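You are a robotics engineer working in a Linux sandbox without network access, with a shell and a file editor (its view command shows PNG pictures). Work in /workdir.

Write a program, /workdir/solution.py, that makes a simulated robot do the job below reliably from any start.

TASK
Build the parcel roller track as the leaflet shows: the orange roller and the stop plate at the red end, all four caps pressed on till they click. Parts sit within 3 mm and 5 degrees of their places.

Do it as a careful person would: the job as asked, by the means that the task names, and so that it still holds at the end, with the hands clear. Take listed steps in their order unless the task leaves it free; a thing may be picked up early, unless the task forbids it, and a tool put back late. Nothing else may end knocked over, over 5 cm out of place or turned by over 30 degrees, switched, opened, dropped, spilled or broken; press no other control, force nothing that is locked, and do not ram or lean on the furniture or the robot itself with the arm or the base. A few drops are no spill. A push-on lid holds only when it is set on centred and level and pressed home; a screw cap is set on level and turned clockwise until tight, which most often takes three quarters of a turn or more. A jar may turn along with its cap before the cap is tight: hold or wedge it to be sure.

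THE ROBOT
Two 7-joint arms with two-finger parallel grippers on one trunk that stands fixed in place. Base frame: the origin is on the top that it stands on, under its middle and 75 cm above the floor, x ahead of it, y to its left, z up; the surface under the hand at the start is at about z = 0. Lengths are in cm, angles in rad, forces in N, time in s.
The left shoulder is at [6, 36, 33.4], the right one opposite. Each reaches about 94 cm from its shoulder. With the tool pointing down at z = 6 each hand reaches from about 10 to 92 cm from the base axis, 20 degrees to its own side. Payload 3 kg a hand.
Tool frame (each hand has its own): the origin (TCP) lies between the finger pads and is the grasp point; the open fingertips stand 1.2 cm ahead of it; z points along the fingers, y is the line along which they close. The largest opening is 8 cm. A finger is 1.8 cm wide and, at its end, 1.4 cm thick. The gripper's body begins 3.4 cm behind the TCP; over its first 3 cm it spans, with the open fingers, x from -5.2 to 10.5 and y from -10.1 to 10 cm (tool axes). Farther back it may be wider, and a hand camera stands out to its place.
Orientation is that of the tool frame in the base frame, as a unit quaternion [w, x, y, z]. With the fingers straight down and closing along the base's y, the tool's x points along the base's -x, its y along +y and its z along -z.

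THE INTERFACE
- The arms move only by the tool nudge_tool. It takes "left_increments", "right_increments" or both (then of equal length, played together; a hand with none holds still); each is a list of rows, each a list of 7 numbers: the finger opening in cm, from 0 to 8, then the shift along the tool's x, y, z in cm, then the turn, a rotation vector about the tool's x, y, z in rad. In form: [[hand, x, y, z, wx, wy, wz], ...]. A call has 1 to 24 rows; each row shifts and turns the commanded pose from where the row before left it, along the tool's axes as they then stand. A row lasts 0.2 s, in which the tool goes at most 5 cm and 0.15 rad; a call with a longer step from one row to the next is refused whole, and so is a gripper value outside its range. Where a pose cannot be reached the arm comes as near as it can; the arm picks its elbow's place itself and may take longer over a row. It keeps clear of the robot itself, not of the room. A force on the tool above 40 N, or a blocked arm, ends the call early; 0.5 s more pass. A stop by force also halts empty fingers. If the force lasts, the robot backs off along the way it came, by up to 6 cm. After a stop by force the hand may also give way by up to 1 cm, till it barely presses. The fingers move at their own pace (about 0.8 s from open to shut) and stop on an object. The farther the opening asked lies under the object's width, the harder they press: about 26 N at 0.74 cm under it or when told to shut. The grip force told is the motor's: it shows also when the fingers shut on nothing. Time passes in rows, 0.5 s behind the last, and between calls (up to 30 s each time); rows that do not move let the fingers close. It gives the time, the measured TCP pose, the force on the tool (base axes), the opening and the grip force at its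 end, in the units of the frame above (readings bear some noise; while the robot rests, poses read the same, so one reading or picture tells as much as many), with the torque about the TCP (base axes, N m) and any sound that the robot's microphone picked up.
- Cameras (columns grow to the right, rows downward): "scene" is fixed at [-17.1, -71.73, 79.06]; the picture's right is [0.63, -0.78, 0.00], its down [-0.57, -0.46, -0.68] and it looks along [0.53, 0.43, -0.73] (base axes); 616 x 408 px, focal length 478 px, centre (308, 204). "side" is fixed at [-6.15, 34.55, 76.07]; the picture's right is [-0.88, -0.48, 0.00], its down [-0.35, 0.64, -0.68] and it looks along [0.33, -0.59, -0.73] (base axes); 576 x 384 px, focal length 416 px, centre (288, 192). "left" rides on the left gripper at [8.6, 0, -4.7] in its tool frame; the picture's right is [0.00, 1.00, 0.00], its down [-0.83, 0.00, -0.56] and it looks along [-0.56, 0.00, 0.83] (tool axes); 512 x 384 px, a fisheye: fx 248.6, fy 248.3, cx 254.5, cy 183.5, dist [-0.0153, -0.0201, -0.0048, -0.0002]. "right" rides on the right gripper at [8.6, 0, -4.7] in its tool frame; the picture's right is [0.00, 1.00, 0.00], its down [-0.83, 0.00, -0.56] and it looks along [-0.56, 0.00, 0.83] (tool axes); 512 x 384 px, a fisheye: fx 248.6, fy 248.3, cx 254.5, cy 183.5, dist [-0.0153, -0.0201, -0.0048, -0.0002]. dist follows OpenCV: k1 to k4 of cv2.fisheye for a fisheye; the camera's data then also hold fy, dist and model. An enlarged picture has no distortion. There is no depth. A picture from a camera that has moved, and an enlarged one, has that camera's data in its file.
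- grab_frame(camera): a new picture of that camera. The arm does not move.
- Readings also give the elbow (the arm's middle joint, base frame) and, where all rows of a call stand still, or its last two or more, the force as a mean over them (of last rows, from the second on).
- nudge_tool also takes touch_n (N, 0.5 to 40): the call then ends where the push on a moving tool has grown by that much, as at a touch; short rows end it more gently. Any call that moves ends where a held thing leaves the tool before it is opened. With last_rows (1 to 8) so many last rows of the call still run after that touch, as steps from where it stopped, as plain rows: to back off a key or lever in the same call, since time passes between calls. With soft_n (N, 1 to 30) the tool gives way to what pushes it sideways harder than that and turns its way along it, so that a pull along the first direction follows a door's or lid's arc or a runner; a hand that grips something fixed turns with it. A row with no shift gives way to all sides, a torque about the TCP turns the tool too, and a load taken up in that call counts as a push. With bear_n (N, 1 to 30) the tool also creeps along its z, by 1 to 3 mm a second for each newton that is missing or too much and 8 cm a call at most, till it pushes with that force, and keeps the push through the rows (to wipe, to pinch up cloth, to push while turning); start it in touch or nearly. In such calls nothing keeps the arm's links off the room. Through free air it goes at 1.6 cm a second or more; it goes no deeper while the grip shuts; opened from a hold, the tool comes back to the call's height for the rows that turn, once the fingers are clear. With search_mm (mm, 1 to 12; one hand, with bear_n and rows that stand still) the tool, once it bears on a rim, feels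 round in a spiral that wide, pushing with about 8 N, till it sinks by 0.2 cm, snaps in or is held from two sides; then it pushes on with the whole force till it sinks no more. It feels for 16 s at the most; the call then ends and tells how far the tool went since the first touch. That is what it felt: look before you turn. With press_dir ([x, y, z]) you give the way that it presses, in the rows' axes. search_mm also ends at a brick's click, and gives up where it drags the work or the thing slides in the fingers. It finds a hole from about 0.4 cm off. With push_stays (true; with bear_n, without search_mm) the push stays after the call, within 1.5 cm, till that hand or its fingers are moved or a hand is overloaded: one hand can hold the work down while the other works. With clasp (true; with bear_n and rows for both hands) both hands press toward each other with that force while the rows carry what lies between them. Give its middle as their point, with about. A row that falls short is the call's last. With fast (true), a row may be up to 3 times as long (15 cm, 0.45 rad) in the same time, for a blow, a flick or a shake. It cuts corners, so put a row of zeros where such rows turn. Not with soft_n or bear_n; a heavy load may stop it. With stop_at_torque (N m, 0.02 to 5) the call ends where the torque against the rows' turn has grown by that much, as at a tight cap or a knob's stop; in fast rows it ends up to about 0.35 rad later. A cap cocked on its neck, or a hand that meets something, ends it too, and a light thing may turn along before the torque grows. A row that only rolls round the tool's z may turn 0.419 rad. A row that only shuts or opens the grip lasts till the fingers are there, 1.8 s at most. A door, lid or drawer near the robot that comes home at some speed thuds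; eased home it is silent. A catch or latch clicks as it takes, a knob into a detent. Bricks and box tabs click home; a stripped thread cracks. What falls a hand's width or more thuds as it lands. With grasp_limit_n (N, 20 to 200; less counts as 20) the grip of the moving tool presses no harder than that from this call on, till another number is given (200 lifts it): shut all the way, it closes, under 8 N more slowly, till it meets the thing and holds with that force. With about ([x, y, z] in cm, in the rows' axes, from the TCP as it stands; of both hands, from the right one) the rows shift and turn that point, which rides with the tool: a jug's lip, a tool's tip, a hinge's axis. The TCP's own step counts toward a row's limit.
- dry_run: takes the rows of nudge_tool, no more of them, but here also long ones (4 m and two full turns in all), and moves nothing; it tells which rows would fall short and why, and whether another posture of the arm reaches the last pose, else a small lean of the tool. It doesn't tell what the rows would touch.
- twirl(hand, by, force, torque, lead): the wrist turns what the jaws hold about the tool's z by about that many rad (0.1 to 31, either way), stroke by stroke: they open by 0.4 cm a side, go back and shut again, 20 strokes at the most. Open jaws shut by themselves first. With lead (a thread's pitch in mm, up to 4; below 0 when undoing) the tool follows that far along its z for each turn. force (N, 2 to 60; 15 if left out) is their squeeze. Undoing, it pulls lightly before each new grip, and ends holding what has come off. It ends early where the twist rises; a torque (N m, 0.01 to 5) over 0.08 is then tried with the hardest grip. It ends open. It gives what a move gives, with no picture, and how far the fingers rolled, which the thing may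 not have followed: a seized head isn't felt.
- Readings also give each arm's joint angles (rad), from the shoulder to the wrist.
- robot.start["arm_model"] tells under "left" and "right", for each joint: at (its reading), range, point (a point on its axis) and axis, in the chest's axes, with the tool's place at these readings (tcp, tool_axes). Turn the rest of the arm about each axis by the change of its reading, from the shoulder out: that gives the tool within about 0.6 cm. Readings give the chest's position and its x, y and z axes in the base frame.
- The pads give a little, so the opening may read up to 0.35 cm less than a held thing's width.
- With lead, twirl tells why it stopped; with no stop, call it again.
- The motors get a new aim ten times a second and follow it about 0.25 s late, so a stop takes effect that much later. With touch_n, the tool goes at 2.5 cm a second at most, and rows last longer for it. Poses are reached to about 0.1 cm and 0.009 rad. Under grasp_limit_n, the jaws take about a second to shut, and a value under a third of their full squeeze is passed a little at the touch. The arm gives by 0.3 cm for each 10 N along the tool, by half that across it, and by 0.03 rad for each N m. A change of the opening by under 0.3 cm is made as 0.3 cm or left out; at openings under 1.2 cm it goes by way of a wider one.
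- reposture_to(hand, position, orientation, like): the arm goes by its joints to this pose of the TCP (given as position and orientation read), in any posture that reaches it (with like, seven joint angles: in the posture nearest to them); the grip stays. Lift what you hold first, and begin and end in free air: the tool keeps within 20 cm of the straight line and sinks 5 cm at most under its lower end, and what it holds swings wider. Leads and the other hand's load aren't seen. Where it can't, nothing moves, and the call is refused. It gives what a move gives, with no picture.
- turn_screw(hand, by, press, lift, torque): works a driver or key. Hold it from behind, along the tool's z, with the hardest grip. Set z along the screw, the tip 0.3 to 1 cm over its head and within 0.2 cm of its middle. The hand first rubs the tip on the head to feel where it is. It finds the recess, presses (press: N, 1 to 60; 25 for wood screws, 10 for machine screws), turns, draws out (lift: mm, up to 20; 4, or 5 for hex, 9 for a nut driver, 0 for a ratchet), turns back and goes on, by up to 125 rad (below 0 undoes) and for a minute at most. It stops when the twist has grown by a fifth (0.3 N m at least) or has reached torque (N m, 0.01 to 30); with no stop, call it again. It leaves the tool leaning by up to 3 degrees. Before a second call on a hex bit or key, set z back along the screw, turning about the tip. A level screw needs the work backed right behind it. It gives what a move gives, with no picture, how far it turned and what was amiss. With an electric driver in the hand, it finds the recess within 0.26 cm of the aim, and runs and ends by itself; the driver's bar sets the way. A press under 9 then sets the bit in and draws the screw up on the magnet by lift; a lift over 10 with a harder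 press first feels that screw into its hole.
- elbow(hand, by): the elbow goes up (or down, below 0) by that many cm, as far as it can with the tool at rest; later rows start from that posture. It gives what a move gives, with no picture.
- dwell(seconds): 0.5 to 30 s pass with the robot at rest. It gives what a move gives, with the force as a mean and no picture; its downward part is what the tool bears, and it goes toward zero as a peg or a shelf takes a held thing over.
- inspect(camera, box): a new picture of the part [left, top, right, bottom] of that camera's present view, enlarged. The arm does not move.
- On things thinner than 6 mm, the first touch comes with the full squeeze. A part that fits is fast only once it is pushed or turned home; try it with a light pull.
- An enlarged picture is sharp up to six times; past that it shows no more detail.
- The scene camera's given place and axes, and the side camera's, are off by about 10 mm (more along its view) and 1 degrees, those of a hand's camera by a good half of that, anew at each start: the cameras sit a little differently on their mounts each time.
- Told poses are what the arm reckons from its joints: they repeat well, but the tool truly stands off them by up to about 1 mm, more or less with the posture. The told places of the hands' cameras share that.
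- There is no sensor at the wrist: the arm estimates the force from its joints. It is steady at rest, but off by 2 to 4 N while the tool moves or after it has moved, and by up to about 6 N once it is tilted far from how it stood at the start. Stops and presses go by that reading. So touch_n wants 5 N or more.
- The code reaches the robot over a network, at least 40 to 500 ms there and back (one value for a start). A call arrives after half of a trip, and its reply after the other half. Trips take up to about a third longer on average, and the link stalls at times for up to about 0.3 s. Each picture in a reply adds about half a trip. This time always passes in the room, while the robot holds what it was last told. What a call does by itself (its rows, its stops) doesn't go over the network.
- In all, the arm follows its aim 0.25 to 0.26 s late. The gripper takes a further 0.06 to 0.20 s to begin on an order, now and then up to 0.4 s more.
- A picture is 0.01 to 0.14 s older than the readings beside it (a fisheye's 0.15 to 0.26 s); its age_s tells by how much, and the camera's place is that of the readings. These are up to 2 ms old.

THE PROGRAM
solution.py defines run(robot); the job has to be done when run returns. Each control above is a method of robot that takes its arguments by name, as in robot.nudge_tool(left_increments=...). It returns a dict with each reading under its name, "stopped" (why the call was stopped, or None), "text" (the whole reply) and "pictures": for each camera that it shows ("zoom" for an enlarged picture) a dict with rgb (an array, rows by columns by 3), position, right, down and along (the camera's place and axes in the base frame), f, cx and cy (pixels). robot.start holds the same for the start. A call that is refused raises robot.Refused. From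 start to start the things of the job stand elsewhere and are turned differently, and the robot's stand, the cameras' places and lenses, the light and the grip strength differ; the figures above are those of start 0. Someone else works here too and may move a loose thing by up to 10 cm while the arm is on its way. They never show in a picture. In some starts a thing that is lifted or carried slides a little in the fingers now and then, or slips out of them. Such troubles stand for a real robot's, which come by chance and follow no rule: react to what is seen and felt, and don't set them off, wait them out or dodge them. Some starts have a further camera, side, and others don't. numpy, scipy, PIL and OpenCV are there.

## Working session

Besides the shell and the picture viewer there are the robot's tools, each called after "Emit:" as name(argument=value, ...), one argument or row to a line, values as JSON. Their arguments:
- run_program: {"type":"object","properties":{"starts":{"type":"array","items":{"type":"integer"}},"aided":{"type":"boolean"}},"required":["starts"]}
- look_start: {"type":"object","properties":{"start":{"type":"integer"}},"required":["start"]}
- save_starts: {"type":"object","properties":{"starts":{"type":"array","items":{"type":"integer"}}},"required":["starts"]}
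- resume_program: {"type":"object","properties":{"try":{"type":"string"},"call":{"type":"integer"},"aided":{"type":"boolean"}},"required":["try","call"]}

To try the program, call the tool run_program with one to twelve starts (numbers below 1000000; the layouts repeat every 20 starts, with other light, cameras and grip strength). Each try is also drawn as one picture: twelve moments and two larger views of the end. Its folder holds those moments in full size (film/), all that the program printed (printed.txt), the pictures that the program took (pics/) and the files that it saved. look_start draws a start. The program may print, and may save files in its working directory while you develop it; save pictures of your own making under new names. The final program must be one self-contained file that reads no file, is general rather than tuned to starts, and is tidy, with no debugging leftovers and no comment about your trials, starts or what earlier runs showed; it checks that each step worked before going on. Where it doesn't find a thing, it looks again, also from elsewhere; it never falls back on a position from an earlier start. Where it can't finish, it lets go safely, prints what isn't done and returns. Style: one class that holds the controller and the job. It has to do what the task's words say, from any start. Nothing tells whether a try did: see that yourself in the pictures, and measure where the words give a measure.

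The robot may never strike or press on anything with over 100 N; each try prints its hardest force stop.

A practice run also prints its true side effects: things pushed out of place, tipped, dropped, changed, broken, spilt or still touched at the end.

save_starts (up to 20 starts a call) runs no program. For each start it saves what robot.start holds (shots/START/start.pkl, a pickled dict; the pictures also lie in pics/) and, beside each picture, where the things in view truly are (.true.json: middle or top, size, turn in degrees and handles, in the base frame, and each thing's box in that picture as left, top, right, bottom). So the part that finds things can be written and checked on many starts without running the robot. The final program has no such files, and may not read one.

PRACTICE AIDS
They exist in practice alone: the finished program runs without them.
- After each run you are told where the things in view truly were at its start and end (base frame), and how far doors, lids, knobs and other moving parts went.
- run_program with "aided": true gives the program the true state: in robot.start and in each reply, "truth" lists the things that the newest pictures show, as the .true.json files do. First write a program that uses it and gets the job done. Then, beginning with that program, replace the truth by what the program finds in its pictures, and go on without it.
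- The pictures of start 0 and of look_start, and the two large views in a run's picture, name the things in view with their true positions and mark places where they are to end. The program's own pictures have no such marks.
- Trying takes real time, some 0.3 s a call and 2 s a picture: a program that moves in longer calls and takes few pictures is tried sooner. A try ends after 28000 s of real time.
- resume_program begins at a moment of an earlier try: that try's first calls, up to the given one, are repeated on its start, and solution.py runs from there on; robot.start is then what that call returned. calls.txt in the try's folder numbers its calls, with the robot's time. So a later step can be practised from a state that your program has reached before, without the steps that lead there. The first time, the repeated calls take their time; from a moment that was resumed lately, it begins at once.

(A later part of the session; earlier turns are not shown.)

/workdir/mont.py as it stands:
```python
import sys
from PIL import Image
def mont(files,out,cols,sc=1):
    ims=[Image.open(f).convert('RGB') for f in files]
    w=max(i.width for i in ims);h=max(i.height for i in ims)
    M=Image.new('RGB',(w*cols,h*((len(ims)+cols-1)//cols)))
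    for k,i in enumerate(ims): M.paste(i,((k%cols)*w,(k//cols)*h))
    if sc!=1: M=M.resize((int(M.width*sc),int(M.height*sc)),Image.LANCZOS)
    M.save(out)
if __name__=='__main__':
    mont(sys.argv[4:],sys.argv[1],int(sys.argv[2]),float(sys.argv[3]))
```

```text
truly, at the start (base frame, cm): slotted rail middle [29.8, -4.0, 2.0], turned 0.0 degrees; yellow guide bar middle [34.5, 6.7, 1.7], turned 178.0 degrees; slotted rail middle [38.0, 1.1, 2.0], turned -176.0 degrees; yellow guide bar middle [28.7, 15.5, 1.7], turned 12.0 degrees; blue roller middle [22.4, -45.6, 2.1], turned -90.0 degrees; blue roller middle [22.4, -58.6, 2.1], turned -90.0 degrees; blue roller middle [37.2, -45.6, 2.1], turned -90.0 degrees; blue roller middle [37.2, -52.1, 2.1], turned -90.0 degrees; orange brake roller middle [22.4, -52.1, 2.1], turned -90.0 degrees; red stop plate middle [40.3, -13.5, 3.9], turned 0.0 degrees; green ramp middle [39.2, -33.0, 2.2], turned 0.0 degrees; push cap middle [34.8, -10.0, 1.5], turned -90.0 degrees; push cap middle [36.4, -15.9, 1.5], turned -11.0 degrees; push cap middle [34.8, -32.5, 1.5], turned -90.0 degrees; push cap middle [34.8, -38.0, 1.5], turned -90.0 degrees; track leaflet middle [55.2, -24.0, 13.3], turned -90.0 degrees
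truly, at the end (base frame, cm): slotted rail middle [29.8, -4.0, 2.0], turned 0.0 degrees; yellow guide bar middle [34.5, 6.7, 1.7], turned 178.0 degrees; slotted rail middle [38.0, 1.1, 2.0], turned -176.0 degrees; yellow guide bar middle [28.7, 15.5, 1.7], turned 12.0 degrees; blue roller middle [22.4, -45.6, 2.1], turned -90.0 degrees; blue roller middle [22.4, -58.6, 2.1], turned -90.0 degrees; blue roller middle [37.2, -45.6, 2.1], turned -90.0 degrees; blue roller middle [37.2, -52.1, 2.1], turned -90.0 degrees; orange brake roller middle [22.4, -52.1, 2.1], turned -90.0 degrees; red stop plate middle [40.3, -13.5, 3.9], turned 0.0 degrees; green ramp middle [39.2, -33.0, 2.2], turned 0.0 degrees; push cap middle [34.8, -10.0, 1.5], turned -90.0 degrees; push cap middle [36.4, -15.9, 1.5], turned -11.0 degrees; push cap middle [34.8, -32.5, 1.5], turned -90.0 degrees; push cap middle [34.8, -38.0, 1.5], turned -90.0 degrees; track bed middle [23.6, -24.0, 4.1], turned -90.0 degrees
s z of: [2.443, 0.0]"]
shot rail1_held (512, 512, 3) 119.4 None
   truth slotted rail [29.8, -4.0, 2.0] 0.0 0
ANOMALY clock: 30.4
left_position: [24.98, 59.96, 35.05]
left_orientation: [-0.001, -0.384, 0.924, 0.0]
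left_contact_force: [1.9, 1.5, 1.7]
left_torque: [0.0, 0.24, 0.25]
left_opening: 7.99
left_grip_force: 0.0
left_joint angles: [-0.178, -0.981, -0.597, 2.698, -0.497, 1.363, 0.36]
left_elbow: [-16.89, 36.61, 56.7]
right_position: [23.1, -25.86, 19.17]
right_orientation: [-0.122, 0.059, 0.991, 0.014]
right_contact_force: [-0.3, -0.7, -1.7]
right_torque: [0.15, -0.07, -0.12]
right_opening: 0.0
right_grip_force: 25.1
right_joint angles: [-0.586, -1.698, 1.213, 3.033, 1.148, 1.97, -0.387]
right_elbow: [-16.1, -11.99, 32.19]
right hand out of reach, approached as far as the arm can: row 1 (row 1: the arm would meet the robot's body; short by 0.7 cm and 0.0 rad)
right joints allow a turn about the tool's z of: [2.443, 0.0]
chest position: [0.01, -0.0, 33.41]
chest axes: [[1.0, 0.0, 0.0], [0.0, 1.0, 0.0], [0.0, 0.0, 1.0]]
  32.0 grip     [ 23.11 -25.86  19.16] err [ 5.41 -3.36  8.36] [  283.  -297. -1673.] F [-0.3, -0.7, -1.6] T [0.17, -0.06, -0.11] op 2.99 0.1 [-0.588, -1.696, 1.215, 3.032, 1.148, 1.97, -0.389] ["right joints allow a turn about the tool's z of: [2.443, 0.0]"]
  33.0          [ 23.11 -25.87  19.16] err [-12.89  -1.87  -8.84] [  -8. -346. -130.] F [-0.4, 0.0, -1.3] T [0.11, -0.08, -0.09] op 2.99 0.1 [-0.59, -1.698, 1.215, 3.033, 1.15, 1.972, -0.38] ['right hand out of reach, approached as far as the arm can: row 1 (row 1: joint 2, 4 at its end (1 is at the shoulder); short by 0.6 cm and 0.122 rad)', "right joints allow a turn about the tool's z of: [2.443, 0.0]"]
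shot final (384, 512, 3) 248.6 None
[('slotted rail', [29.8, -4.0, 2.0], 0.0, 0), ('yellow guide bar', [34.5, 6.7, 1.7], 178.0, 0), ('slotted rail', [38.0, 1.1, 2.0], -176.0, 0), ('yellow guide bar', [28.7, 15.5, 1.7], 12.0, 0), ('blue roller', [22.4, -45.6, 2.1], -90.0, 90), ('blue roller', [22.4, -58.6, 2.1], -90.0, 90), ('blue roller', [37.2, -45.6, 2.1], -90.0, 90), ('blue roller', [37.2, -52.1, 2.1], -90.0, 90), ('orange brake roller', [22.4, -52.1, 2.1], -90.0, 90), ('red stop plate', [40.3, -13.5, 3.9], 0.0, 0), ('green ramp', [39.2, -33.0, 2.2], 0.0, 0), ('push cap', [34.8, -10.0, 1.5], -90.0, 0), ('push cap', [36.4, -15.9, 1.5], -11.0, 0), ('push cap', [34.8, -32.5, 1.5], -90.0, 0), ('push cap', [34.8, -38.0, 1.5], -90.0, 0), ('track bed', [23.6, -24.0, 4.1], -90.0, 0)]

start 7: the program ran to its end; ended at 31 s after 28 calls; force stops 0; side effects: none; picture: runs/010_start7/film.png
truly, at the start (base frame, cm): slotted rail middle [29.8, -4.0, 2.0], turned 0.0 degrees; yellow guide bar middle [29.8, 6.4, 1.7], turned 0.0 degrees; slotted rail middle [29.8, 1.2, 2.0], turned 0.0 degrees; yellow guide bar middle [29.8, 11.6, 1.7], turned 0.0 degrees; blue roller middle [22.4, -45.6, 2.1], turned -90.0 degrees; blue roller middle [22.4, -58.6, 2.1], turned -90.0 degrees; blue roller middle [37.2, -45.6, 2.1], turned -90.0 degrees; blue roller middle [37.2, -52.1, 2.1], turned -90.0 degrees; orange brake roller middle [22.4, -52.1, 2.1], turned -90.0 degrees; red stop plate middle [40.3, -13.5, 3.9], turned 0.0 degrees; green ramp middle [41.6, -27.9, 2.2], turned 6.0 degrees; push cap middle [37.5, -9.7, 1.5], turned 93.0 degrees; push cap middle [36.0, -19.3, 1.5], turned -54.0 degrees; push cap middle [34.8, -32.5, 1.5], turned -90.0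 degrees; push cap middle [34.8, -38.0, 1.5], turned -90.0 degrees; track leaflet middle [55.2, -24.0, 13.3], turned -90.0 degrees
truly, at the end (base frame, cm): slotted rail middle [29.8, -4.0, 2.0], turned 0.0 degrees; yellow guide bar middle [29.8, 6.4, 1.7], turned 0.0 degrees; slotted rail middle [29.8, 1.2, 2.0], turned 0.0 degrees; yellow guide bar middle [29.8, 11.6, 1.7], turned 0.0 degrees; blue roller middle [22.4, -45.6, 2.1], turned -90.0 degrees; blue roller middle [22.4, -58.6, 2.1], turned -90.0 degrees; blue roller middle [37.2, -45.6, 2.1], turned -90.0 degrees; blue roller middle [37.2, -52.1, 2.1], turned -90.0 degrees; orange brake roller middle [22.4, -52.1, 2.1], turned -90.0 degrees; red stop plate middle [40.3, -13.5, 3.9], turned 0.0 degrees; green ramp middle [41.6, -27.9, 2.2], turned 6.0 degrees; push cap middle [37.5, -9.7, 1.5], turned 93.0 degrees; push cap middle [36.0, -19.3, 1.5], turned -54.0 degrees; push cap middle [34.8, -32.5, 1.5], turned -90.0 degrees; push cap middle [34.8, -38.0, 1.5], turned -90.0 degrees; track bed middle [23.6, -24.0, 4.1], turned -90.0 degrees
out the tool's z of: [2.443, 0.0]"]
shot rail1_held (512, 512, 3) 119.4 None
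   truth slotted rail [29.8, -4.0, 2.0] 0.0 0
ANOMALY clock: 28.6
left_position: [24.97, 59.9, 35.03]
left_orientation: [-0.001, -0.381, 0.925, 0.0]
left_contact_force: [-0.9, -1.1, 1.3]
left_torque: [0.08, -0.07, -0.06]
left_opening: 7.99
left_grip_force: 0.0
left_joint angles: [-0.206, -0.967, -0.576, 2.702, -0.478, 1.353, 0.337]
left_elbow: [-16.5, 35.9, 56.99]
right_position: [23.11, -25.8, 19.13]
right_orientation: [-0.123, 0.059, 0.991, 0.013]
right_contact_force: [0.3, -0.5, 0.2]
right_torque: [0.12, -0.18, 0.13]
right_opening: 0.0
right_grip_force: 15.2
right_joint angles: [-0.588, -1.698, 1.216, 3.03, 1.15, 1.97, -0.384]
right_elbow: [-16.09, -11.99, 32.2]
right hand out of reach, approached as far as the arm can: row 1 (row 1: the arm would meet the robot's body; short by 0.7 cm and 0.0 rad)
right joints allow a turn about the tool's z of: [2.443, 0.0]
chest position: [-0.01, 0.01, 33.4]
chest axes: [[1.0, 0.0, 0.0], [0.0, 1.0, 0.0], [0.0, 0.0, 1.0]]
  30.2 grip     [ 23.12 -25.8   19.12] err [ 5.42 -3.3   8.32] [  278.  -299. -1674.] F [0.3, -0.6, 0.3] T [0.11, -0.18, 0.12] op 3.0 0.1 [-0.588, -1.696, 1.218, 3.028, 1.148, 1.97, -0.384] ["right joints allow a turn about the tool's z of: [2.443, 0.0]"]
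  31.1          [ 23.14 -25.79  19.22] err [-12.86  -1.79  -8.78] [ -13. -344. -133.] F [0.6, -0.4, 0.6] T [0.06, -0.19, 0.06] op 3.0 0.1 [-0.592, -1.698, 1.213, 3.028, 1.147, 1.974, -0.377] ['right hand out of reach, approached as far as the arm can: row 1 (row 1: joint 2, 4 at its end (1 is at the shoulder); short by 0.6 cm and 0.122 rad)', "right joints allow a turn about the tool's z of: [2.443, 0.0]"]
shot final (384, 512, 3) 248.6 None
[('slotted rail', [29.8, -4.0, 2.0], 0.0, 0), ('yellow guide bar', [29.8, 6.4, 1.7], 0.0, 0), ('slotted rail', [29.8, 1.2, 2.0], 0.0, 0), ('yellow guide bar', [29.8, 11.6, 1.7], 0.0, 0), ('blue roller', [22.4, -45.6, 2.1], -90.0, 90), ('blue roller', [22.4, -58.6, 2.1], -90.0, 90), ('blue roller', [37.2, -45.6, 2.1], -90.0, 90), ('blue roller', [37.2, -52.1, 2.1], -90.0, 90), ('orange brake roller', [22.4, -52.1, 2.1], -90.0, 90), ('red stop plate', [40.3, -13.5, 3.9], 0.0, 0), ('green ramp', [41.6, -27.9, 2.2], 6.0, 0), ('push cap', [37.5, -9.7, 1.5], 93.0, 0), ('push cap', [36.0, -19.3, 1.5], -54.0, 0), ('push cap', [34.8, -32.5, 1.5], -90.0, 0), ('push cap', [34.8, -38.0, 1.5], -90.0, 0), ('track bed', [23.6, -24.0, 4.1], -90.0, 0)]

start 8: the program ran to its end; ended at 28 s after 28 calls; force stops 0; side effects: none; picture: runs/010_start8/film.png
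truly, at the start (base frame, cm): slotted rail middle [29.8, -4.0, 2.0], turned 0.0 degrees; yellow guide bar middle [29.8, 6.4, 1.7], turned 0.0 degrees; slotted rail middle [29.8, 1.2, 2.0], turned 0.0 degrees; yellow guide bar middle [29.8, 11.6, 1.7], turned 0.0 degrees; blue roller middle [22.4, -45.6, 2.1], turned -90.0 degrees; blue roller middle [22.4, -58.6, 2.1], turned -90.0 degrees; blue roller middle [37.2, -45.6, 2.1], turned -90.0 degrees; blue roller middle [37.2, -52.1, 2.1], turned -90.0 degrees; orange brake roller middle [22.4, -52.1, 2.1], turned -90.0 degrees; red stop plate middle [40.3, -13.5, 3.9], turned 0.0 degrees; green ramp middle [39.2, -33.0, 2.2], turned 0.0 degrees; push cap middle [37.1, -7.5, 1.5], turned 19.0 degrees; push cap middle [35.5, -19.9, 1.5], turned -60.0 degrees; push cap middle [34.3, -27.3, 1.5], turned 156.0 degrees; push cap middle [34.8, -38.0, 1.5], turned -90.0 degrees; track leaflet middle [55.2, -24.0, 13.3], turned -90.0 degrees
truly, at the end (base frame, cm): slotted rail middle [29.8, -4.0, 2.0], turned 0.0 degrees; yellow guide bar middle [29.8, 6.4, 1.7], turned 0.0 degrees; slotted rail middle [29.8, 1.2, 2.0], turned 0.0 degrees; yellow guide bar middle [29.8, 11.6, 1.7], turned 0.0 degrees; blue roller middle [22.4, -45.6, 2.1], turned -90.0 degrees; blue roller middle [22.4, -58.6, 2.1], turned -90.0 degrees; blue roller middle [37.2, -45.6, 2.1], turned -90.0 degrees; blue roller middle [37.2, -52.1, 2.1], turned -90.0 degrees; orange brake roller middle [22.4, -52.1, 2.1], turned -90.0 degrees; red stop plate middle [40.3, -13.5, 3.9], turned 0.0 degrees; green ramp middle [39.2, -33.0, 2.2], turned 0.0 degrees; push cap middle [37.1, -7.5, 1.5], turned 19.0 degrees; push cap middle [35.5, -19.9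, 1.5], turned -60.0 degrees; push cap middle [34.3, -27.3, 1.5], turned 156.0 degrees; push cap middle [34.8, -38.0, 1.5], turned -90.0 degrees; track bed middle [23.6, -24.0, 4.1], turned -90.0 degrees
e tool's z of: [2.443, 0.0]"]
shot rail1_held (512, 512, 3) 119.4 None
   truth slotted rail [29.8, -4.0, 2.0] 0.0 0
ANOMALY clock: 26.1
left_position: [24.96, 59.92, 35.04]
left_orientation: [-0.001, -0.383, 0.924, -0.001]
left_contact_force: [-1.5, 2.4, 0.9]
left_torque: [-0.21, -0.18, -0.07]
left_opening: 8.01
left_grip_force: 0.0
left_joint angles: [-0.188, -0.977, -0.59, 2.7, -0.489, 1.36, 0.351]
left_elbow: [-16.81, 36.28, 56.7]
right_position: [23.08, -25.78, 19.12]
right_orientation: [-0.121, 0.062, 0.991, 0.014]
right_contact_force: [-0.5, -1.3, -0.6]
right_torque: [0.2, 0.04, -0.12]
right_opening: 0.0
right_grip_force: 24.6
right_joint angles: [-0.581, -1.703, 1.216, 3.035, 1.154, 1.97, -0.377]
right_elbow: [-16.2, -12.1, 32.09]
right hand out of reach, approached as far as the arm can: row 1 (row 1: the arm would meet the robot's body; short by 0.7 cm and 0.0 rad)
right joints allow a turn about the tool's z of: [2.443, 0.0]
chest position: [-0.01, 0.01, 33.38]
chest axes: [[1.0, 0.0, 0.0], [0.0, 1.0, 0.0], [0.0, 0.0, 1.0]]
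  27.5 grip     [ 23.11 -25.8   19.17] err [ 5.41 -3.3   8.37] [  285.  -301. -1677.] F [0.0, -0.9, -0.1] T [0.0, 0.07, -0.11] op 2.99 0.1 [-0.583, -1.702, 1.215, 3.033, 1.15, 1.97, -0.379] ["right joints allow a turn about the tool's z of: [2.443, 0.0]"]
  28.3          [ 23.11 -25.8   19.17] err [-12.89  -1.8   -8.83] [ -12. -350. -135.] F [0.1, -1.4, -0.7] T [0.16, 0.11, -0.02] op 2.99 0.0 [-0.585, -1.703, 1.215, 3.033, 1.152, 1.972, -0.37] ['right hand out of reach, approached as far as the arm can: row 1 (row 1: joint 2, 4 at its end (1 is at the shoulder); short by 0.6 cm and 0.122 rad)', "right joints allow a turn about the tool's z of: [2.443, 0.0]"]
shot final (384, 512, 3) 248.6 None
[('slotted rail', [29.8, -4.0, 2.0], 0.0, 0), ('yellow guide bar', [29.8, 6.4, 1.7], 0.0, 0), ('slotted rail', [29.8, 1.2, 2.0], 0.0, 0), ('yellow guide bar', [29.8, 11.6, 1.7], 0.0, 0), ('blue roller', [22.4, -45.6, 2.1], -90.0, 90), ('blue roller', [22.4, -58.6, 2.1], -90.0, 90), ('blue roller', [37.2, -45.6, 2.1], -90.0, 90), ('blue roller', [37.2, -52.1, 2.1], -90.0, 90), ('orange brake roller', [22.4, -52.1, 2.1], -90.0, 90), ('red stop plate', [40.3, -13.5, 3.9], 0.0, 0), ('green ramp', [39.2, -33.0, 2.2], 0.0, 0), ('push cap', [37.1, -7.5, 1.5], 19.0, 0), ('push cap', [35.5, -19.9, 1.5], -60.0, 0), ('push cap', [34.3, -27.3, 1.5], 156.0, 0), ('push cap', [34.8, -38.0, 1.5], -90.0, 0), ('track bed', [23.6, -24.0, 4.1], -90.0, 0)]

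start 9: the program ran to its end; ended at 32 s after 28 calls; force stops 0; side effects: none; picture: runs/010_start9/film.png
truly, at the start (base frame, cm): slotted rail middle [29.8, -4.0, 2.0], turned 0.0 degrees; yellow guide bar middle [29.8, 6.4, 1.7], turned 0.0 degrees; slotted rail middle [29.8, 1.2, 2.0], turned 0.0 degrees; yellow guide bar middle [29.8, 11.6, 1.7], turned 0.0 degrees; blue roller middle [22.4, -45.6, 2.1], turned -90.0 degrees; blue roller middle [22.4, -58.6, 2.1], turned -90.0 degrees; blue roller middle [37.2, -45.6, 2.1], turned -90.0 degrees; blue roller middle [37.2, -52.1, 2.1], turned -90.0 degrees; orange brake roller middle [22.4, -52.1, 2.1], turned -90.0 degrees; red stop plate middle [40.3, -13.5, 3.9], turned 0.0 degrees; green ramp middle [39.2, -33.0, 2.2], turned 0.0 degrees; push cap middle [35.5, -15.0, 1.5], turned -41.0 degrees; push cap middle [36.4, -20.4, 1.5], turned 85.0 degrees; push cap middle [34.8, -32.5, 1.5], turned -90.0 degrees; push cap middle [34.8, -38.0, 1.5], turned -90.0 degrees; track leaflet middle [55.2, -24.0, 13.3], turned -90.0 degrees
truly, at the end (base frame, cm): slotted rail middle [29.8, -4.0, 2.0], turned 0.0 degrees; yellow guide bar middle [29.8, 6.4, 1.7], turned 0.0 degrees; slotted rail middle [29.8, 1.2, 2.0], turned 0.0 degrees; yellow guide bar middle [29.8, 11.6, 1.7], turned 0.0 degrees; blue roller middle [22.4, -45.6, 2.1], turned -90.0 degrees; blue roller middle [22.4, -58.6, 2.1], turned -90.0 degrees; blue roller middle [37.2, -45.6, 2.1], turned -90.0 degrees; blue roller middle [37.2, -52.1, 2.1], turned -90.0 degrees; orange brake roller middle [22.4, -52.1, 2.1], turned -90.0 degrees; red stop plate middle [40.3, -13.5, 3.9], turned 0.0 degrees; green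 ramp middle [39.2, -33.0, 2.2], turned 0.0 degrees; push cap middle [35.5, -15.0, 1.5], turned -41.0 degrees; push cap middle [36.4, -20.4, 1.5], turned 85.0 degrees; push cap middle [34.8, -32.5, 1.5], turned -90.0 degrees; push cap middle [34.8, -38.0, 1.5], turned -90.0 degrees; track bed middle [23.6, -24.0, 4.1], turned -90.0 degrees
he tool's z of: [2.443, 0.0]"]
shot rail1_held (512, 512, 3) 119.4 None
   truth slotted rail [29.8, -4.0, 2.0] 0.0 0
ANOMALY clock: 29.3
left_position: [25.0, 60.04, 34.96]
left_orientation: [0.0, -0.382, 0.924, 0.001]
left_contact_force: [-1.4, 0.2, -2.3]
left_torque: [0.06, -0.01, 0.03]
left_opening: 7.99
left_grip_force: 0.0
left_joint angles: [-0.216, -0.96, -0.571, 2.704, -0.473, 1.342, 0.33]
left_elbow: [-16.3, 35.59, 57.2]
right_position: [23.11, -25.81, 19.14]
right_orientation: [-0.125, 0.06, 0.99, 0.013]
right_contact_force: [0.0, -0.1, -1.4]
right_torque: [-0.07, -0.1, -0.07]
right_opening: 0.0
right_grip_force: 30.5
right_joint angles: [-0.59, -1.696, 1.218, 3.028, 1.148, 1.972, -0.386]
right_elbow: [-16.0, -11.91, 32.28]
right hand out of reach, approached as far as the arm can: row 1 (row 1: the arm would meet the robot's body; short by 0.7 cm and 0.0 rad)
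right joints allow a turn about the tool's z of: [2.443, 0.0]
chest position: [0.01, -0.0, 33.39]
chest axes: [[1.0, 0.0, 0.0], [0.0, 1.0, 0.0], [0.0, 0.0, 1.0]]
  30.8 grip     [ 23.11 -25.8   19.16] err [ 5.41 -3.3   8.36] [  278.  -296. -1675.] F [0.1, -0.2, -1.2] T [-0.03, -0.05, -0.08] op 3.0 0.0 [-0.592, -1.696, 1.216, 3.026, 1.147, 1.974, -0.387] ["right joints allow a turn about the tool's z of: [2.443, 0.0]"]
  31.6          [ 23.11 -25.82  19.16] err [-12.89  -1.82  -8.84] [ -15. -352. -132.] F [-0.4, -0.8, -0.3] T [0.12, 0.07, 0.03] op 3.0 0.1 [-0.583, -1.705, 1.216, 3.033, 1.152, 1.972, -0.372] ['right hand out of reach, approached as far as the arm can: row 1 (row 1: joint 2, 4 at its end (1 is at the shoulder); short by 0.6 cm and 0.122 rad)', "right joints allow a turn about the tool's z of: [2.443, 0.0]"]
shot final (384, 512, 3) 248.6 None
[('slotted rail', [29.8, -4.0, 2.0], 0.0, 0), ('yellow guide bar', [29.8, 6.4, 1.7], 0.0, 0), ('slotted rail', [29.8, 1.2, 2.0], 0.0, 0), ('yellow guide bar', [29.8, 11.6, 1.7], 0.0, 0), ('blue roller', [22.4, -45.6, 2.1], -90.0, 90), ('blue roller', [22.4, -58.6, 2.1], -90.0, 90), ('blue roller', [37.2, -45.6, 2.1], -90.0, 90), ('blue roller', [37.2, -52.1, 2.1], -90.0, 90), ('orange brake roller', [22.4, -52.1, 2.1], -90.0, 90), ('red stop plate', [40.3, -13.5, 3.9], 0.0, 0), ('green ramp', [39.2, -33.0, 2.2], 0.0, 0), ('push cap', [35.5, -15.0, 1.5], -41.0, 0), ('push cap', [36.4, -20.4, 1.5], 85.0, 0), ('push cap', [34.8, -32.5, 1.5], -90.0, 0), ('push cap', [34.8, -38.0, 1.5], -90.0, 0), ('track bed', [23.6, -24.0, 4.1], -90.0, 0)]

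start 10: the program ran to its end; ended at 34 s after 28 calls; force stops 0; side effects: none; picture: runs/010_start10/film.png
truly, at the start (base frame, cm): slotted rail middle [29.8, -4.0, 2.0], turned 0.0 degrees; yellow guide bar middle [29.8, 6.4, 1.7], turned 0.0 degrees; slotted rail middle [29.8, 1.2, 2.0], turned 0.0 degrees; yellow guide bar middle [29.8, 11.6, 1.7], turned 0.0 degrees; blue roller middle [22.4, -45.6, 2.1], turned -90.0 degrees; blue roller middle [22.4, -58.6, 2.1], turned -90.0 degrees; blue roller middle [37.2, -45.6, 2.1], turned -90.0 degrees; blue roller middle [37.2, -52.1, 2.1], turned -90.0 degrees; orange brake roller middle [22.4, -52.1, 2.1], turned -90.0 degrees; red stop plate middle [40.3, -13.5, 3.9], turned 0.0 degrees; green ramp middle [39.2, -33.0, 2.2], turned 0.0 degrees; push cap middle [34.8, -11.9, 1.5], turned 176.0 degrees; push cap middle [34.8, -15.5, 1.5], turned -90.0 degrees; push cap middle [34.8, -32.5, 1.5], turned -90.0 degrees; push cap middle [34.8, -38.0, 1.5], turned -90.0 degrees; track leaflet middle [55.2, -24.0, 13.3], turned -90.0 degrees
truly, at the end (base frame, cm): slotted rail middle [29.8, -4.0, 2.0], turned 0.0 degrees; yellow guide bar middle [29.8, 6.4, 1.7], turned 0.0 degrees; slotted rail middle [29.8, 1.2, 2.0], turned 0.0 degrees; yellow guide bar middle [29.8, 11.6, 1.7], turned 0.0 degrees; blue roller middle [22.4, -45.6, 2.1], turned -90.0 degrees; blue roller middle [22.4, -58.6, 2.1], turned -90.0 degrees; blue roller middle [37.2, -45.6, 2.1], turned -90.0 degrees; blue roller middle [37.2, -52.1, 2.1], turned -90.0 degrees; orange brake roller middle [22.4, -52.1, 2.1], turned -90.0 degrees; red stop plate middle [40.3, -13.5, 3.9], turned 0.0 degrees; green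 ramp middle [39.2, -33.0, 2.2], turned 0.0 degrees; push cap middle [34.8, -11.9, 1.5], turned 176.0 degrees; push cap middle [34.8, -15.5, 1.5], turned -90.0 degrees; push cap middle [34.8, -32.5, 1.5], turned -90.0 degrees; push cap middle [34.8, -38.0, 1.5], turned -90.0 degrees; track bed middle [23.6, -24.0, 4.1], turned -90.0 degrees
bout the tool's z of: [2.443, 0.0]"]
shot rail1_held (512, 512, 3) 119.4 None
   truth slotted rail [29.8, -4.0, 2.0] 0.0 0
ANOMALY clock: 30.4
left_position: [24.97, 59.99, 34.96]
left_orientation: [-0.001, -0.384, 0.923, 0.0]
left_contact_force: [0.5, 0.8, -1.9]
left_torque: [-0.14, 0.0, 0.04]
left_opening: 7.99
left_grip_force: 0.0
left_joint angles: [-0.241, -0.948, -0.553, 2.705, -0.454, 1.335, 0.318]
left_elbow: [-16.01, 35.11, 57.5]
right_position: [23.16, -25.65, 19.39]
right_orientation: [-0.125, 0.067, 0.99, 0.015]
right_contact_force: [-0.8, 0.6, 1.7]
right_torque: [-0.04, -0.13, 0.14]
right_opening: 0.0
right_grip_force: 17.7
right_joint angles: [-0.588, -1.676, 1.199, 3.026, 1.136, 1.957, -0.363]
right_elbow: [-16.09, -11.99, 33.1]
right hand out of reach, approached as far as the arm can: row 1 (row 1: the arm would meet the robot's body; short by 0.6 cm and 0.0 rad)
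right joints allow a turn about the tool's z of: [2.443, 0.0]
chest position: [0.01, -0.01, 33.41]
chest axes: [[1.0, 0.0, 0.0], [0.0, 1.0, 0.0], [0.0, 0.0, 1.0]]
  32.2 grip     [ 23.17 -25.65  19.37] err [ 5.47 -3.15  8.57] [  278.  -297. -1690.] F [-0.9, 0.6, 1.8] T [-0.05, -0.14, 0.14] op 3.0 0.0 [-0.59, -1.674, 1.199, 3.025, 1.136, 1.957, -0.363] ["right joints allow a turn about the tool's z of: [2.443, 0.0]"]
  33.1          [ 23.07 -25.7   19.45] err [-12.93  -1.7   -8.55] [ -13. -341. -154.] F [-0.1, -1.6, -0.6] T [0.15, -0.08, 0.08] op 3.0 0.1 [-0.588, -1.677, 1.196, 3.028, 1.134, 1.96, -0.349] ["right hand out of reach, approached as far as the arm can: row 1 (row 1: the arm would meet the robot's body; short by 0.5 cm and 0.105 rad)", "right joints allow a turn about the tool's z of: [2.443, 0.0]"]
shot final (384, 512, 3) 248.6 None
[('slotted rail', [29.8, -4.0, 2.0], 0.0, 0), ('yellow guide bar', [29.8, 6.4, 1.7], 0.0, 0), ('slotted rail', [29.8, 1.2, 2.0], 0.0, 0), ('yellow guide bar', [29.8, 11.6, 1.7], 0.0, 0), ('blue roller', [22.4, -45.6, 2.1], -90.0, 90), ('blue roller', [22.4, -58.6, 2.1], -90.0, 90), ('blue roller', [37.2, -45.6, 2.1], -90.0, 90), ('blue roller', [37.2, -52.1, 2.1], -90.0, 90), ('orange brake roller', [22.4, -52.1, 2.1], -90.0, 90), ('red stop plate', [40.3, -13.5, 3.9], 0.0, 0), ('green ramp', [39.2, -33.0, 2.2], 0.0, 0), ('push cap', [34.8, -11.9, 1.5], 176.0, 0), ('push cap', [34.8, -15.5, 1.5], -90.0, 0), ('push cap', [34.8, -32.5, 1.5], -90.0, 0), ('push cap', [34.8, -38.0, 1.5], -90.0, 0), ('track bed', [23.6, -24.0, 4.1], -90.0, 0)]

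start 11: the program ran to its end; ended at 33 s after 28 calls; force stops 0; side effects: none; picture: runs/010_start11/film.png
truly, at the start (base frame, cm): slotted rail middle [29.8, -4.0, 2.0], turned 0.0 degrees; yellow guide bar middle [29.8, 6.4, 1.7], turned 0.0 degrees; slotted rail middle [29.8, 1.2, 2.0], turned 0.0 degrees; yellow guide bar middle [35.0, 14.6, 1.7], turned -6.0 degrees; blue roller middle [22.4, -45.6, 2.1], turned -90.0 degrees; blue roller middle [22.4, -58.6, 2.1], turned -90.0 degrees; blue roller middle [37.2, -45.6, 2.1], turned -90.0 degrees; blue roller middle [37.2, -52.1, 2.1], turned -90.0 degrees; orange brake roller middle [22.4, -52.1, 2.1], turned -90.0 degrees; red stop plate middle [40.3, -13.5, 3.9], turned 0.0 degrees; green ramp middle [39.2, -33.0, 2.2], turned 0.0 degrees; push cap middle [37.1, -11.1, 1.5], turned -38.0 degrees; push cap middle [34.8, -15.5, 1.5], turned -90.0 degrees; push cap middle [34.8, -32.5, 1.5], turned -90.0 degrees; push cap middle [34.8, -38.0, 1.5], turned -90.0 degrees; track leaflet middle [55.2, -24.0, 13.3], turned -90.0 degrees
truly, at the end (base frame, cm): slotted rail middle [29.8, -4.0, 2.0], turned 0.0 degrees; yellow guide bar middle [29.8, 6.4, 1.7], turned 0.0 degrees; slotted rail middle [29.8, 1.2, 2.0], turned 0.0 degrees; yellow guide bar middle [35.0, 14.6, 1.7], turned -6.0 degrees; blue roller middle [22.4, -45.6, 2.1], turned -90.0 degrees; blue roller middle [22.4, -58.6, 2.1], turned -90.0 degrees; blue roller middle [37.2, -45.6, 2.1], turned -90.0 degrees; blue roller middle [37.2, -52.1, 2.1], turned -90.0 degrees; orange brake roller middle [22.4, -52.1, 2.1], turned -90.0 degrees; red stop plate middle [40.3, -13.5, 3.9], turned 0.0 degrees;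 green ramp middle [39.2, -33.0, 2.2], turned 0.0 degrees; push cap middle [37.1, -11.1, 1.5], turned -38.0 degrees; push cap middle [34.8, -15.5, 1.5], turned -90.0 degrees; push cap middle [34.8, -32.5, 1.5], turned -90.0 degrees; push cap middle [34.8, -38.0, 1.5], turned -90.0 degrees; track bed middle [23.6, -24.0, 4.1], turned -90.0 degrees
out the tool's z of: [2.443, 0.0]"]
shot rail1_held (512, 512, 3) 119.4 None
   truth slotted rail [29.8, -4.0, 2.0] 0.0 0
ANOMALY clock: 30.0
left_position: [24.99, 59.98, 35.03]
left_orientation: [0.002, -0.382, 0.924, 0.001]
left_contact_force: [0.9, 0.4, -0.3]
left_torque: [-0.45, 0.05, 0.0]
left_opening: 8.0
left_grip_force: 0.1
left_joint angles: [-0.284, -0.932, -0.518, 2.709, -0.426, 1.318, 0.284]
left_elbow: [-15.39, 34.0, 58.0]
right_position: [23.14, -25.76, 19.24]
right_orientation: [-0.121, 0.06, 0.991, 0.015]
right_contact_force: [0.1, 0.5, -0.3]
right_torque: [-0.05, -0.01, -0.09]
right_opening: 0.0
right_grip_force: 18.1
right_joint angles: [-0.585, -1.702, 1.213, 3.032, 1.15, 1.97, -0.382]
right_elbow: [-16.2, -12.0, 32.21]
right hand out of reach, approached as far as the arm can: row 1 (row 1: the arm would meet the robot's body; short by 0.7 cm and 0.0 rad)
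right joints allow a turn about the tool's z of: [2.443, 0.0]
chest position: [0.0, -0.02, 33.4]
chest axes: [[1.0, 0.0, 0.0], [0.0, 1.0, 0.0], [0.0, 0.0, 1.0]]
  31.7 grip     [ 23.14 -25.77  19.22] err [ 5.44 -3.27  8.42] [  285.  -301. -1677.] F [0.1, 0.5, -0.3] T [-0.05, 0.0, -0.1] op 3.0 0.0 [-0.586, -1.7, 1.213, 3.032, 1.15, 1.972, -0.382] ["right joints allow a turn about the tool's z of: [2.443, 0.0]"]
  32.6          [ 23.07 -25.84  19.19] err [-12.93  -1.84  -8.81] [  -9. -350. -134.] F [-0.5, 0.7, 0.4] T [-0.04, -0.16, -0.05] op 3.0 0.0 [-0.586, -1.702, 1.213, 3.033, 1.15, 1.972, -0.375] ['right hand out of reach, approached as far as the arm can: row 1 (row 1: joint 2, 4 at its end (1 is at the shoulder); short by 0.5 cm and 0.122 rad)', "right joints allow a turn about the tool's z of: [2.443, 0.0]"]
shot final (384, 512, 3) 248.6 None
[('slotted rail', [29.8, -4.0, 2.0], 0.0, 0), ('yellow guide bar', [29.8, 6.4, 1.7], 0.0, 0), ('slotted rail', [29.8, 1.2, 2.0], 0.0, 0), ('yellow guide bar', [35.0, 14.6, 1.7], -6.0, 0), ('blue roller', [22.4, -45.6, 2.1], -90.0, 90), ('blue roller', [22.4, -58.6, 2.1], -90.0, 90), ('blue roller', [37.2, -45.6, 2.1], -90.0, 90), ('blue roller', [37.2, -52.1, 2.1], -90.0, 90), ('orange brake roller', [22.4, -52.1, 2.1], -90.0, 90), ('red stop plate', [40.3, -13.5, 3.9], 0.0, 0), ('green ramp', [39.2, -33.0, 2.2], 0.0, 0), ('push cap', [37.1, -11.1, 1.5], -38.0, 0), ('push cap', [34.8, -15.5, 1.5], -90.0, 0), ('push cap', [34.8, -32.5, 1.5], -90.0, 0), ('push cap', [34.8, -38.0, 1.5], -90.0, 0), ('track bed', [23.6, -24.0, 4.1], -90.0, 0)]

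start 12: the program ran to its end; ended at 36 s after 28 calls; force stops 0; side effects: none; picture: runs/010_start12/film.png
truly, at the start (base frame, cm): slotted rail middle [29.8, -4.0, 2.0], turned 0.0 degrees; yellow guide bar middle [29.8, 6.4, 1.7], turned 0.0 degrees; slotted rail middle [29.8, 1.2, 2.0], turned 0.0 degrees; yellow guide bar middle [29.8, 11.6, 1.7], turned 0.0 degrees; blue roller middle [22.4, -45.6, 2.1], turned -90.0 degrees; blue roller middle [22.4, -58.6, 2.1], turned -90.0 degrees; blue roller middle [37.2, -45.6, 2.1], turned -90.0 degrees; blue roller middle [37.2, -52.1, 2.1], turned -90.0 degrees; orange brake roller middle [22.4, -52.1, 2.1], turned -90.0 degrees; red stop plate middle [40.3, -13.5, 3.9], turned 0.0 degrees; green ramp middle [39.2, -33.0, 2.2], turned 0.0 degrees; push cap middle [35.9, -12.4, 1.5], turned -156.0 degrees; push cap middle [35.4, -18.5, 1.5], turned -4.0 degrees; push cap middle [34.8, -32.5, 1.5], turned -90.0 degrees; push cap middle [34.8, -38.0, 1.5], turned -90.0 degrees; track leaflet middle [55.2, -24.0, 13.3], turned -90.0 degrees
truly, at the end (base frame, cm): slotted rail middle [29.8, -4.0, 2.0], turned 0.0 degrees; yellow guide bar middle [29.8, 6.4, 1.7], turned 0.0 degrees; slotted rail middle [29.8, 1.2, 2.0], turned 0.0 degrees; yellow guide bar middle [29.8, 11.6, 1.7], turned 0.0 degrees; blue roller middle [22.4, -45.6, 2.1], turned -90.0 degrees; blue roller middle [22.4, -58.6, 2.1], turned -90.0 degrees; blue roller middle [37.2, -45.6, 2.1], turned -90.0 degrees; blue roller middle [37.2, -52.1, 2.1], turned -90.0 degrees; orange brake roller middle [22.4, -52.1, 2.1], turned -90.0 degrees; red stop plate middle [40.3, -13.5, 3.9], turned 0.0 degrees; green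 ramp middle [39.2, -33.0, 2.2], turned 0.0 degrees; push cap middle [35.9, -12.4, 1.5], turned -156.0 degrees; push cap middle [35.4, -18.5, 1.5], turned -4.0 degrees; push cap middle [34.8, -32.5, 1.5], turned -90.0 degrees; push cap middle [34.8, -38.0, 1.5], turned -90.0 degrees; track bed middle [23.6, -24.0, 4.1], turned -90.0 degrees
n about the tool's z of: [2.443, 0.0]"]
shot rail1_held (512, 512, 3) 119.4 None
   truth slotted rail [29.8, -4.0, 2.0] 0.0 0
ANOMALY clock: 32.5
left_position: [25.08, 60.04, 35.08]
left_orientation: [0.0, -0.381, 0.925, 0.001]
left_contact_force: [0.6, 0.9, -1.3]
left_torque: [-0.02, 0.16, 0.1]
left_opening: 7.99
left_grip_force: 0.0
left_joint angles: [-0.152, -0.991, -0.614, 2.693, -0.517, 1.372, 0.374]
left_elbow: [-17.2, 37.28, 56.41]
right_position: [23.07, -25.78, 19.12]
right_orientation: [-0.123, 0.06, 0.991, 0.012]
right_contact_force: [2.1, 1.0, -3.2]
right_torque: [-0.17, 0.27, 0.2]
right_opening: 0.0
right_grip_force: 32.1
right_joint angles: [-0.585, -1.702, 1.218, 3.03, 1.15, 1.974, -0.38]
right_elbow: [-16.19, -12.1, 32.11]
right hand out of reach, approached as far as the arm can: row 1 (row 1: the arm would meet the robot's body; short by 0.7 cm and 0.0 rad)
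right joints allow a turn about the tool's z of: [2.443, 0.0]
chest position: [-0.0, -0.0, 33.43]
chest axes: [[1.0, 0.0, 0.0], [0.0, 1.0, 0.0], [0.0, 0.0, 1.0]]
  34.1 grip     [ 23.07 -25.78  19.11] err [ 5.37 -3.28  8.31] [  279.  -301. -1674.] F [2.0, 1.0, -3.2] T [-0.16, 0.27, 0.18] op 3.0 0.1 [-0.586, -1.702, 1.22, 3.03, 1.15, 1.974, -0.382] ["right joints allow a turn about the tool's z of: [2.443, 0.0]"]
  35.1          [ 23.09 -25.78  19.22] err [-12.91  -1.78  -8.78] [ -15. -346. -132.] F [1.6, 1.1, -2.3] T [-0.22, 0.23, 0.07] op 3.0 0.0 [-0.588, -1.702, 1.215, 3.03, 1.147, 1.976, -0.375] ['right hand out of reach, approached as far as the arm can: row 1 (row 1: joint 2, 4 at its end (1 is at the shoulder); short by 0.5 cm and 0.122 rad)', "right joints allow a turn about the tool's z of: [2.443, 0.0]"]
shot final (384, 512, 3) 248.6 None
[('slotted rail', [29.8, -4.0, 2.0], 0.0, 0), ('yellow guide bar', [29.8, 6.4, 1.7], 0.0, 0), ('slotted rail', [29.8, 1.2, 2.0], 0.0, 0), ('yellow guide bar', [29.8, 11.6, 1.7], 0.0, 0), ('blue roller', [22.4, -45.6, 2.1], -90.0, 90), ('blue roller', [22.4, -58.6, 2.1], -90.0, 90), ('blue roller', [37.2, -45.6, 2.1], -90.0, 90), ('blue roller', [37.2, -52.1, 2.1], -90.0, 90), ('orange brake roller', [22.4, -52.1, 2.1], -90.0, 90), ('red stop plate', [40.3, -13.5, 3.9], 0.0, 0), ('green ramp', [39.2, -33.0, 2.2], 0.0, 0), ('push cap', [35.9, -12.4, 1.5], -156.0, 0), ('push cap', [35.4, -18.5, 1.5], -4.0, 0), ('push cap', [34.8, -32.5, 1.5], -90.0, 0), ('push cap', [34.8, -38.0, 1.5], -90.0, 0), ('track bed', [23.6, -24.0, 4.1], -90.0, 0)]
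```

```bash
cd /workdir && python3 mont.py v/a.png 4 1 runs/010_start{1,2,3,4,5,6,7,8,9,10,11,12}/survey.png
```

```text
(no output)
```

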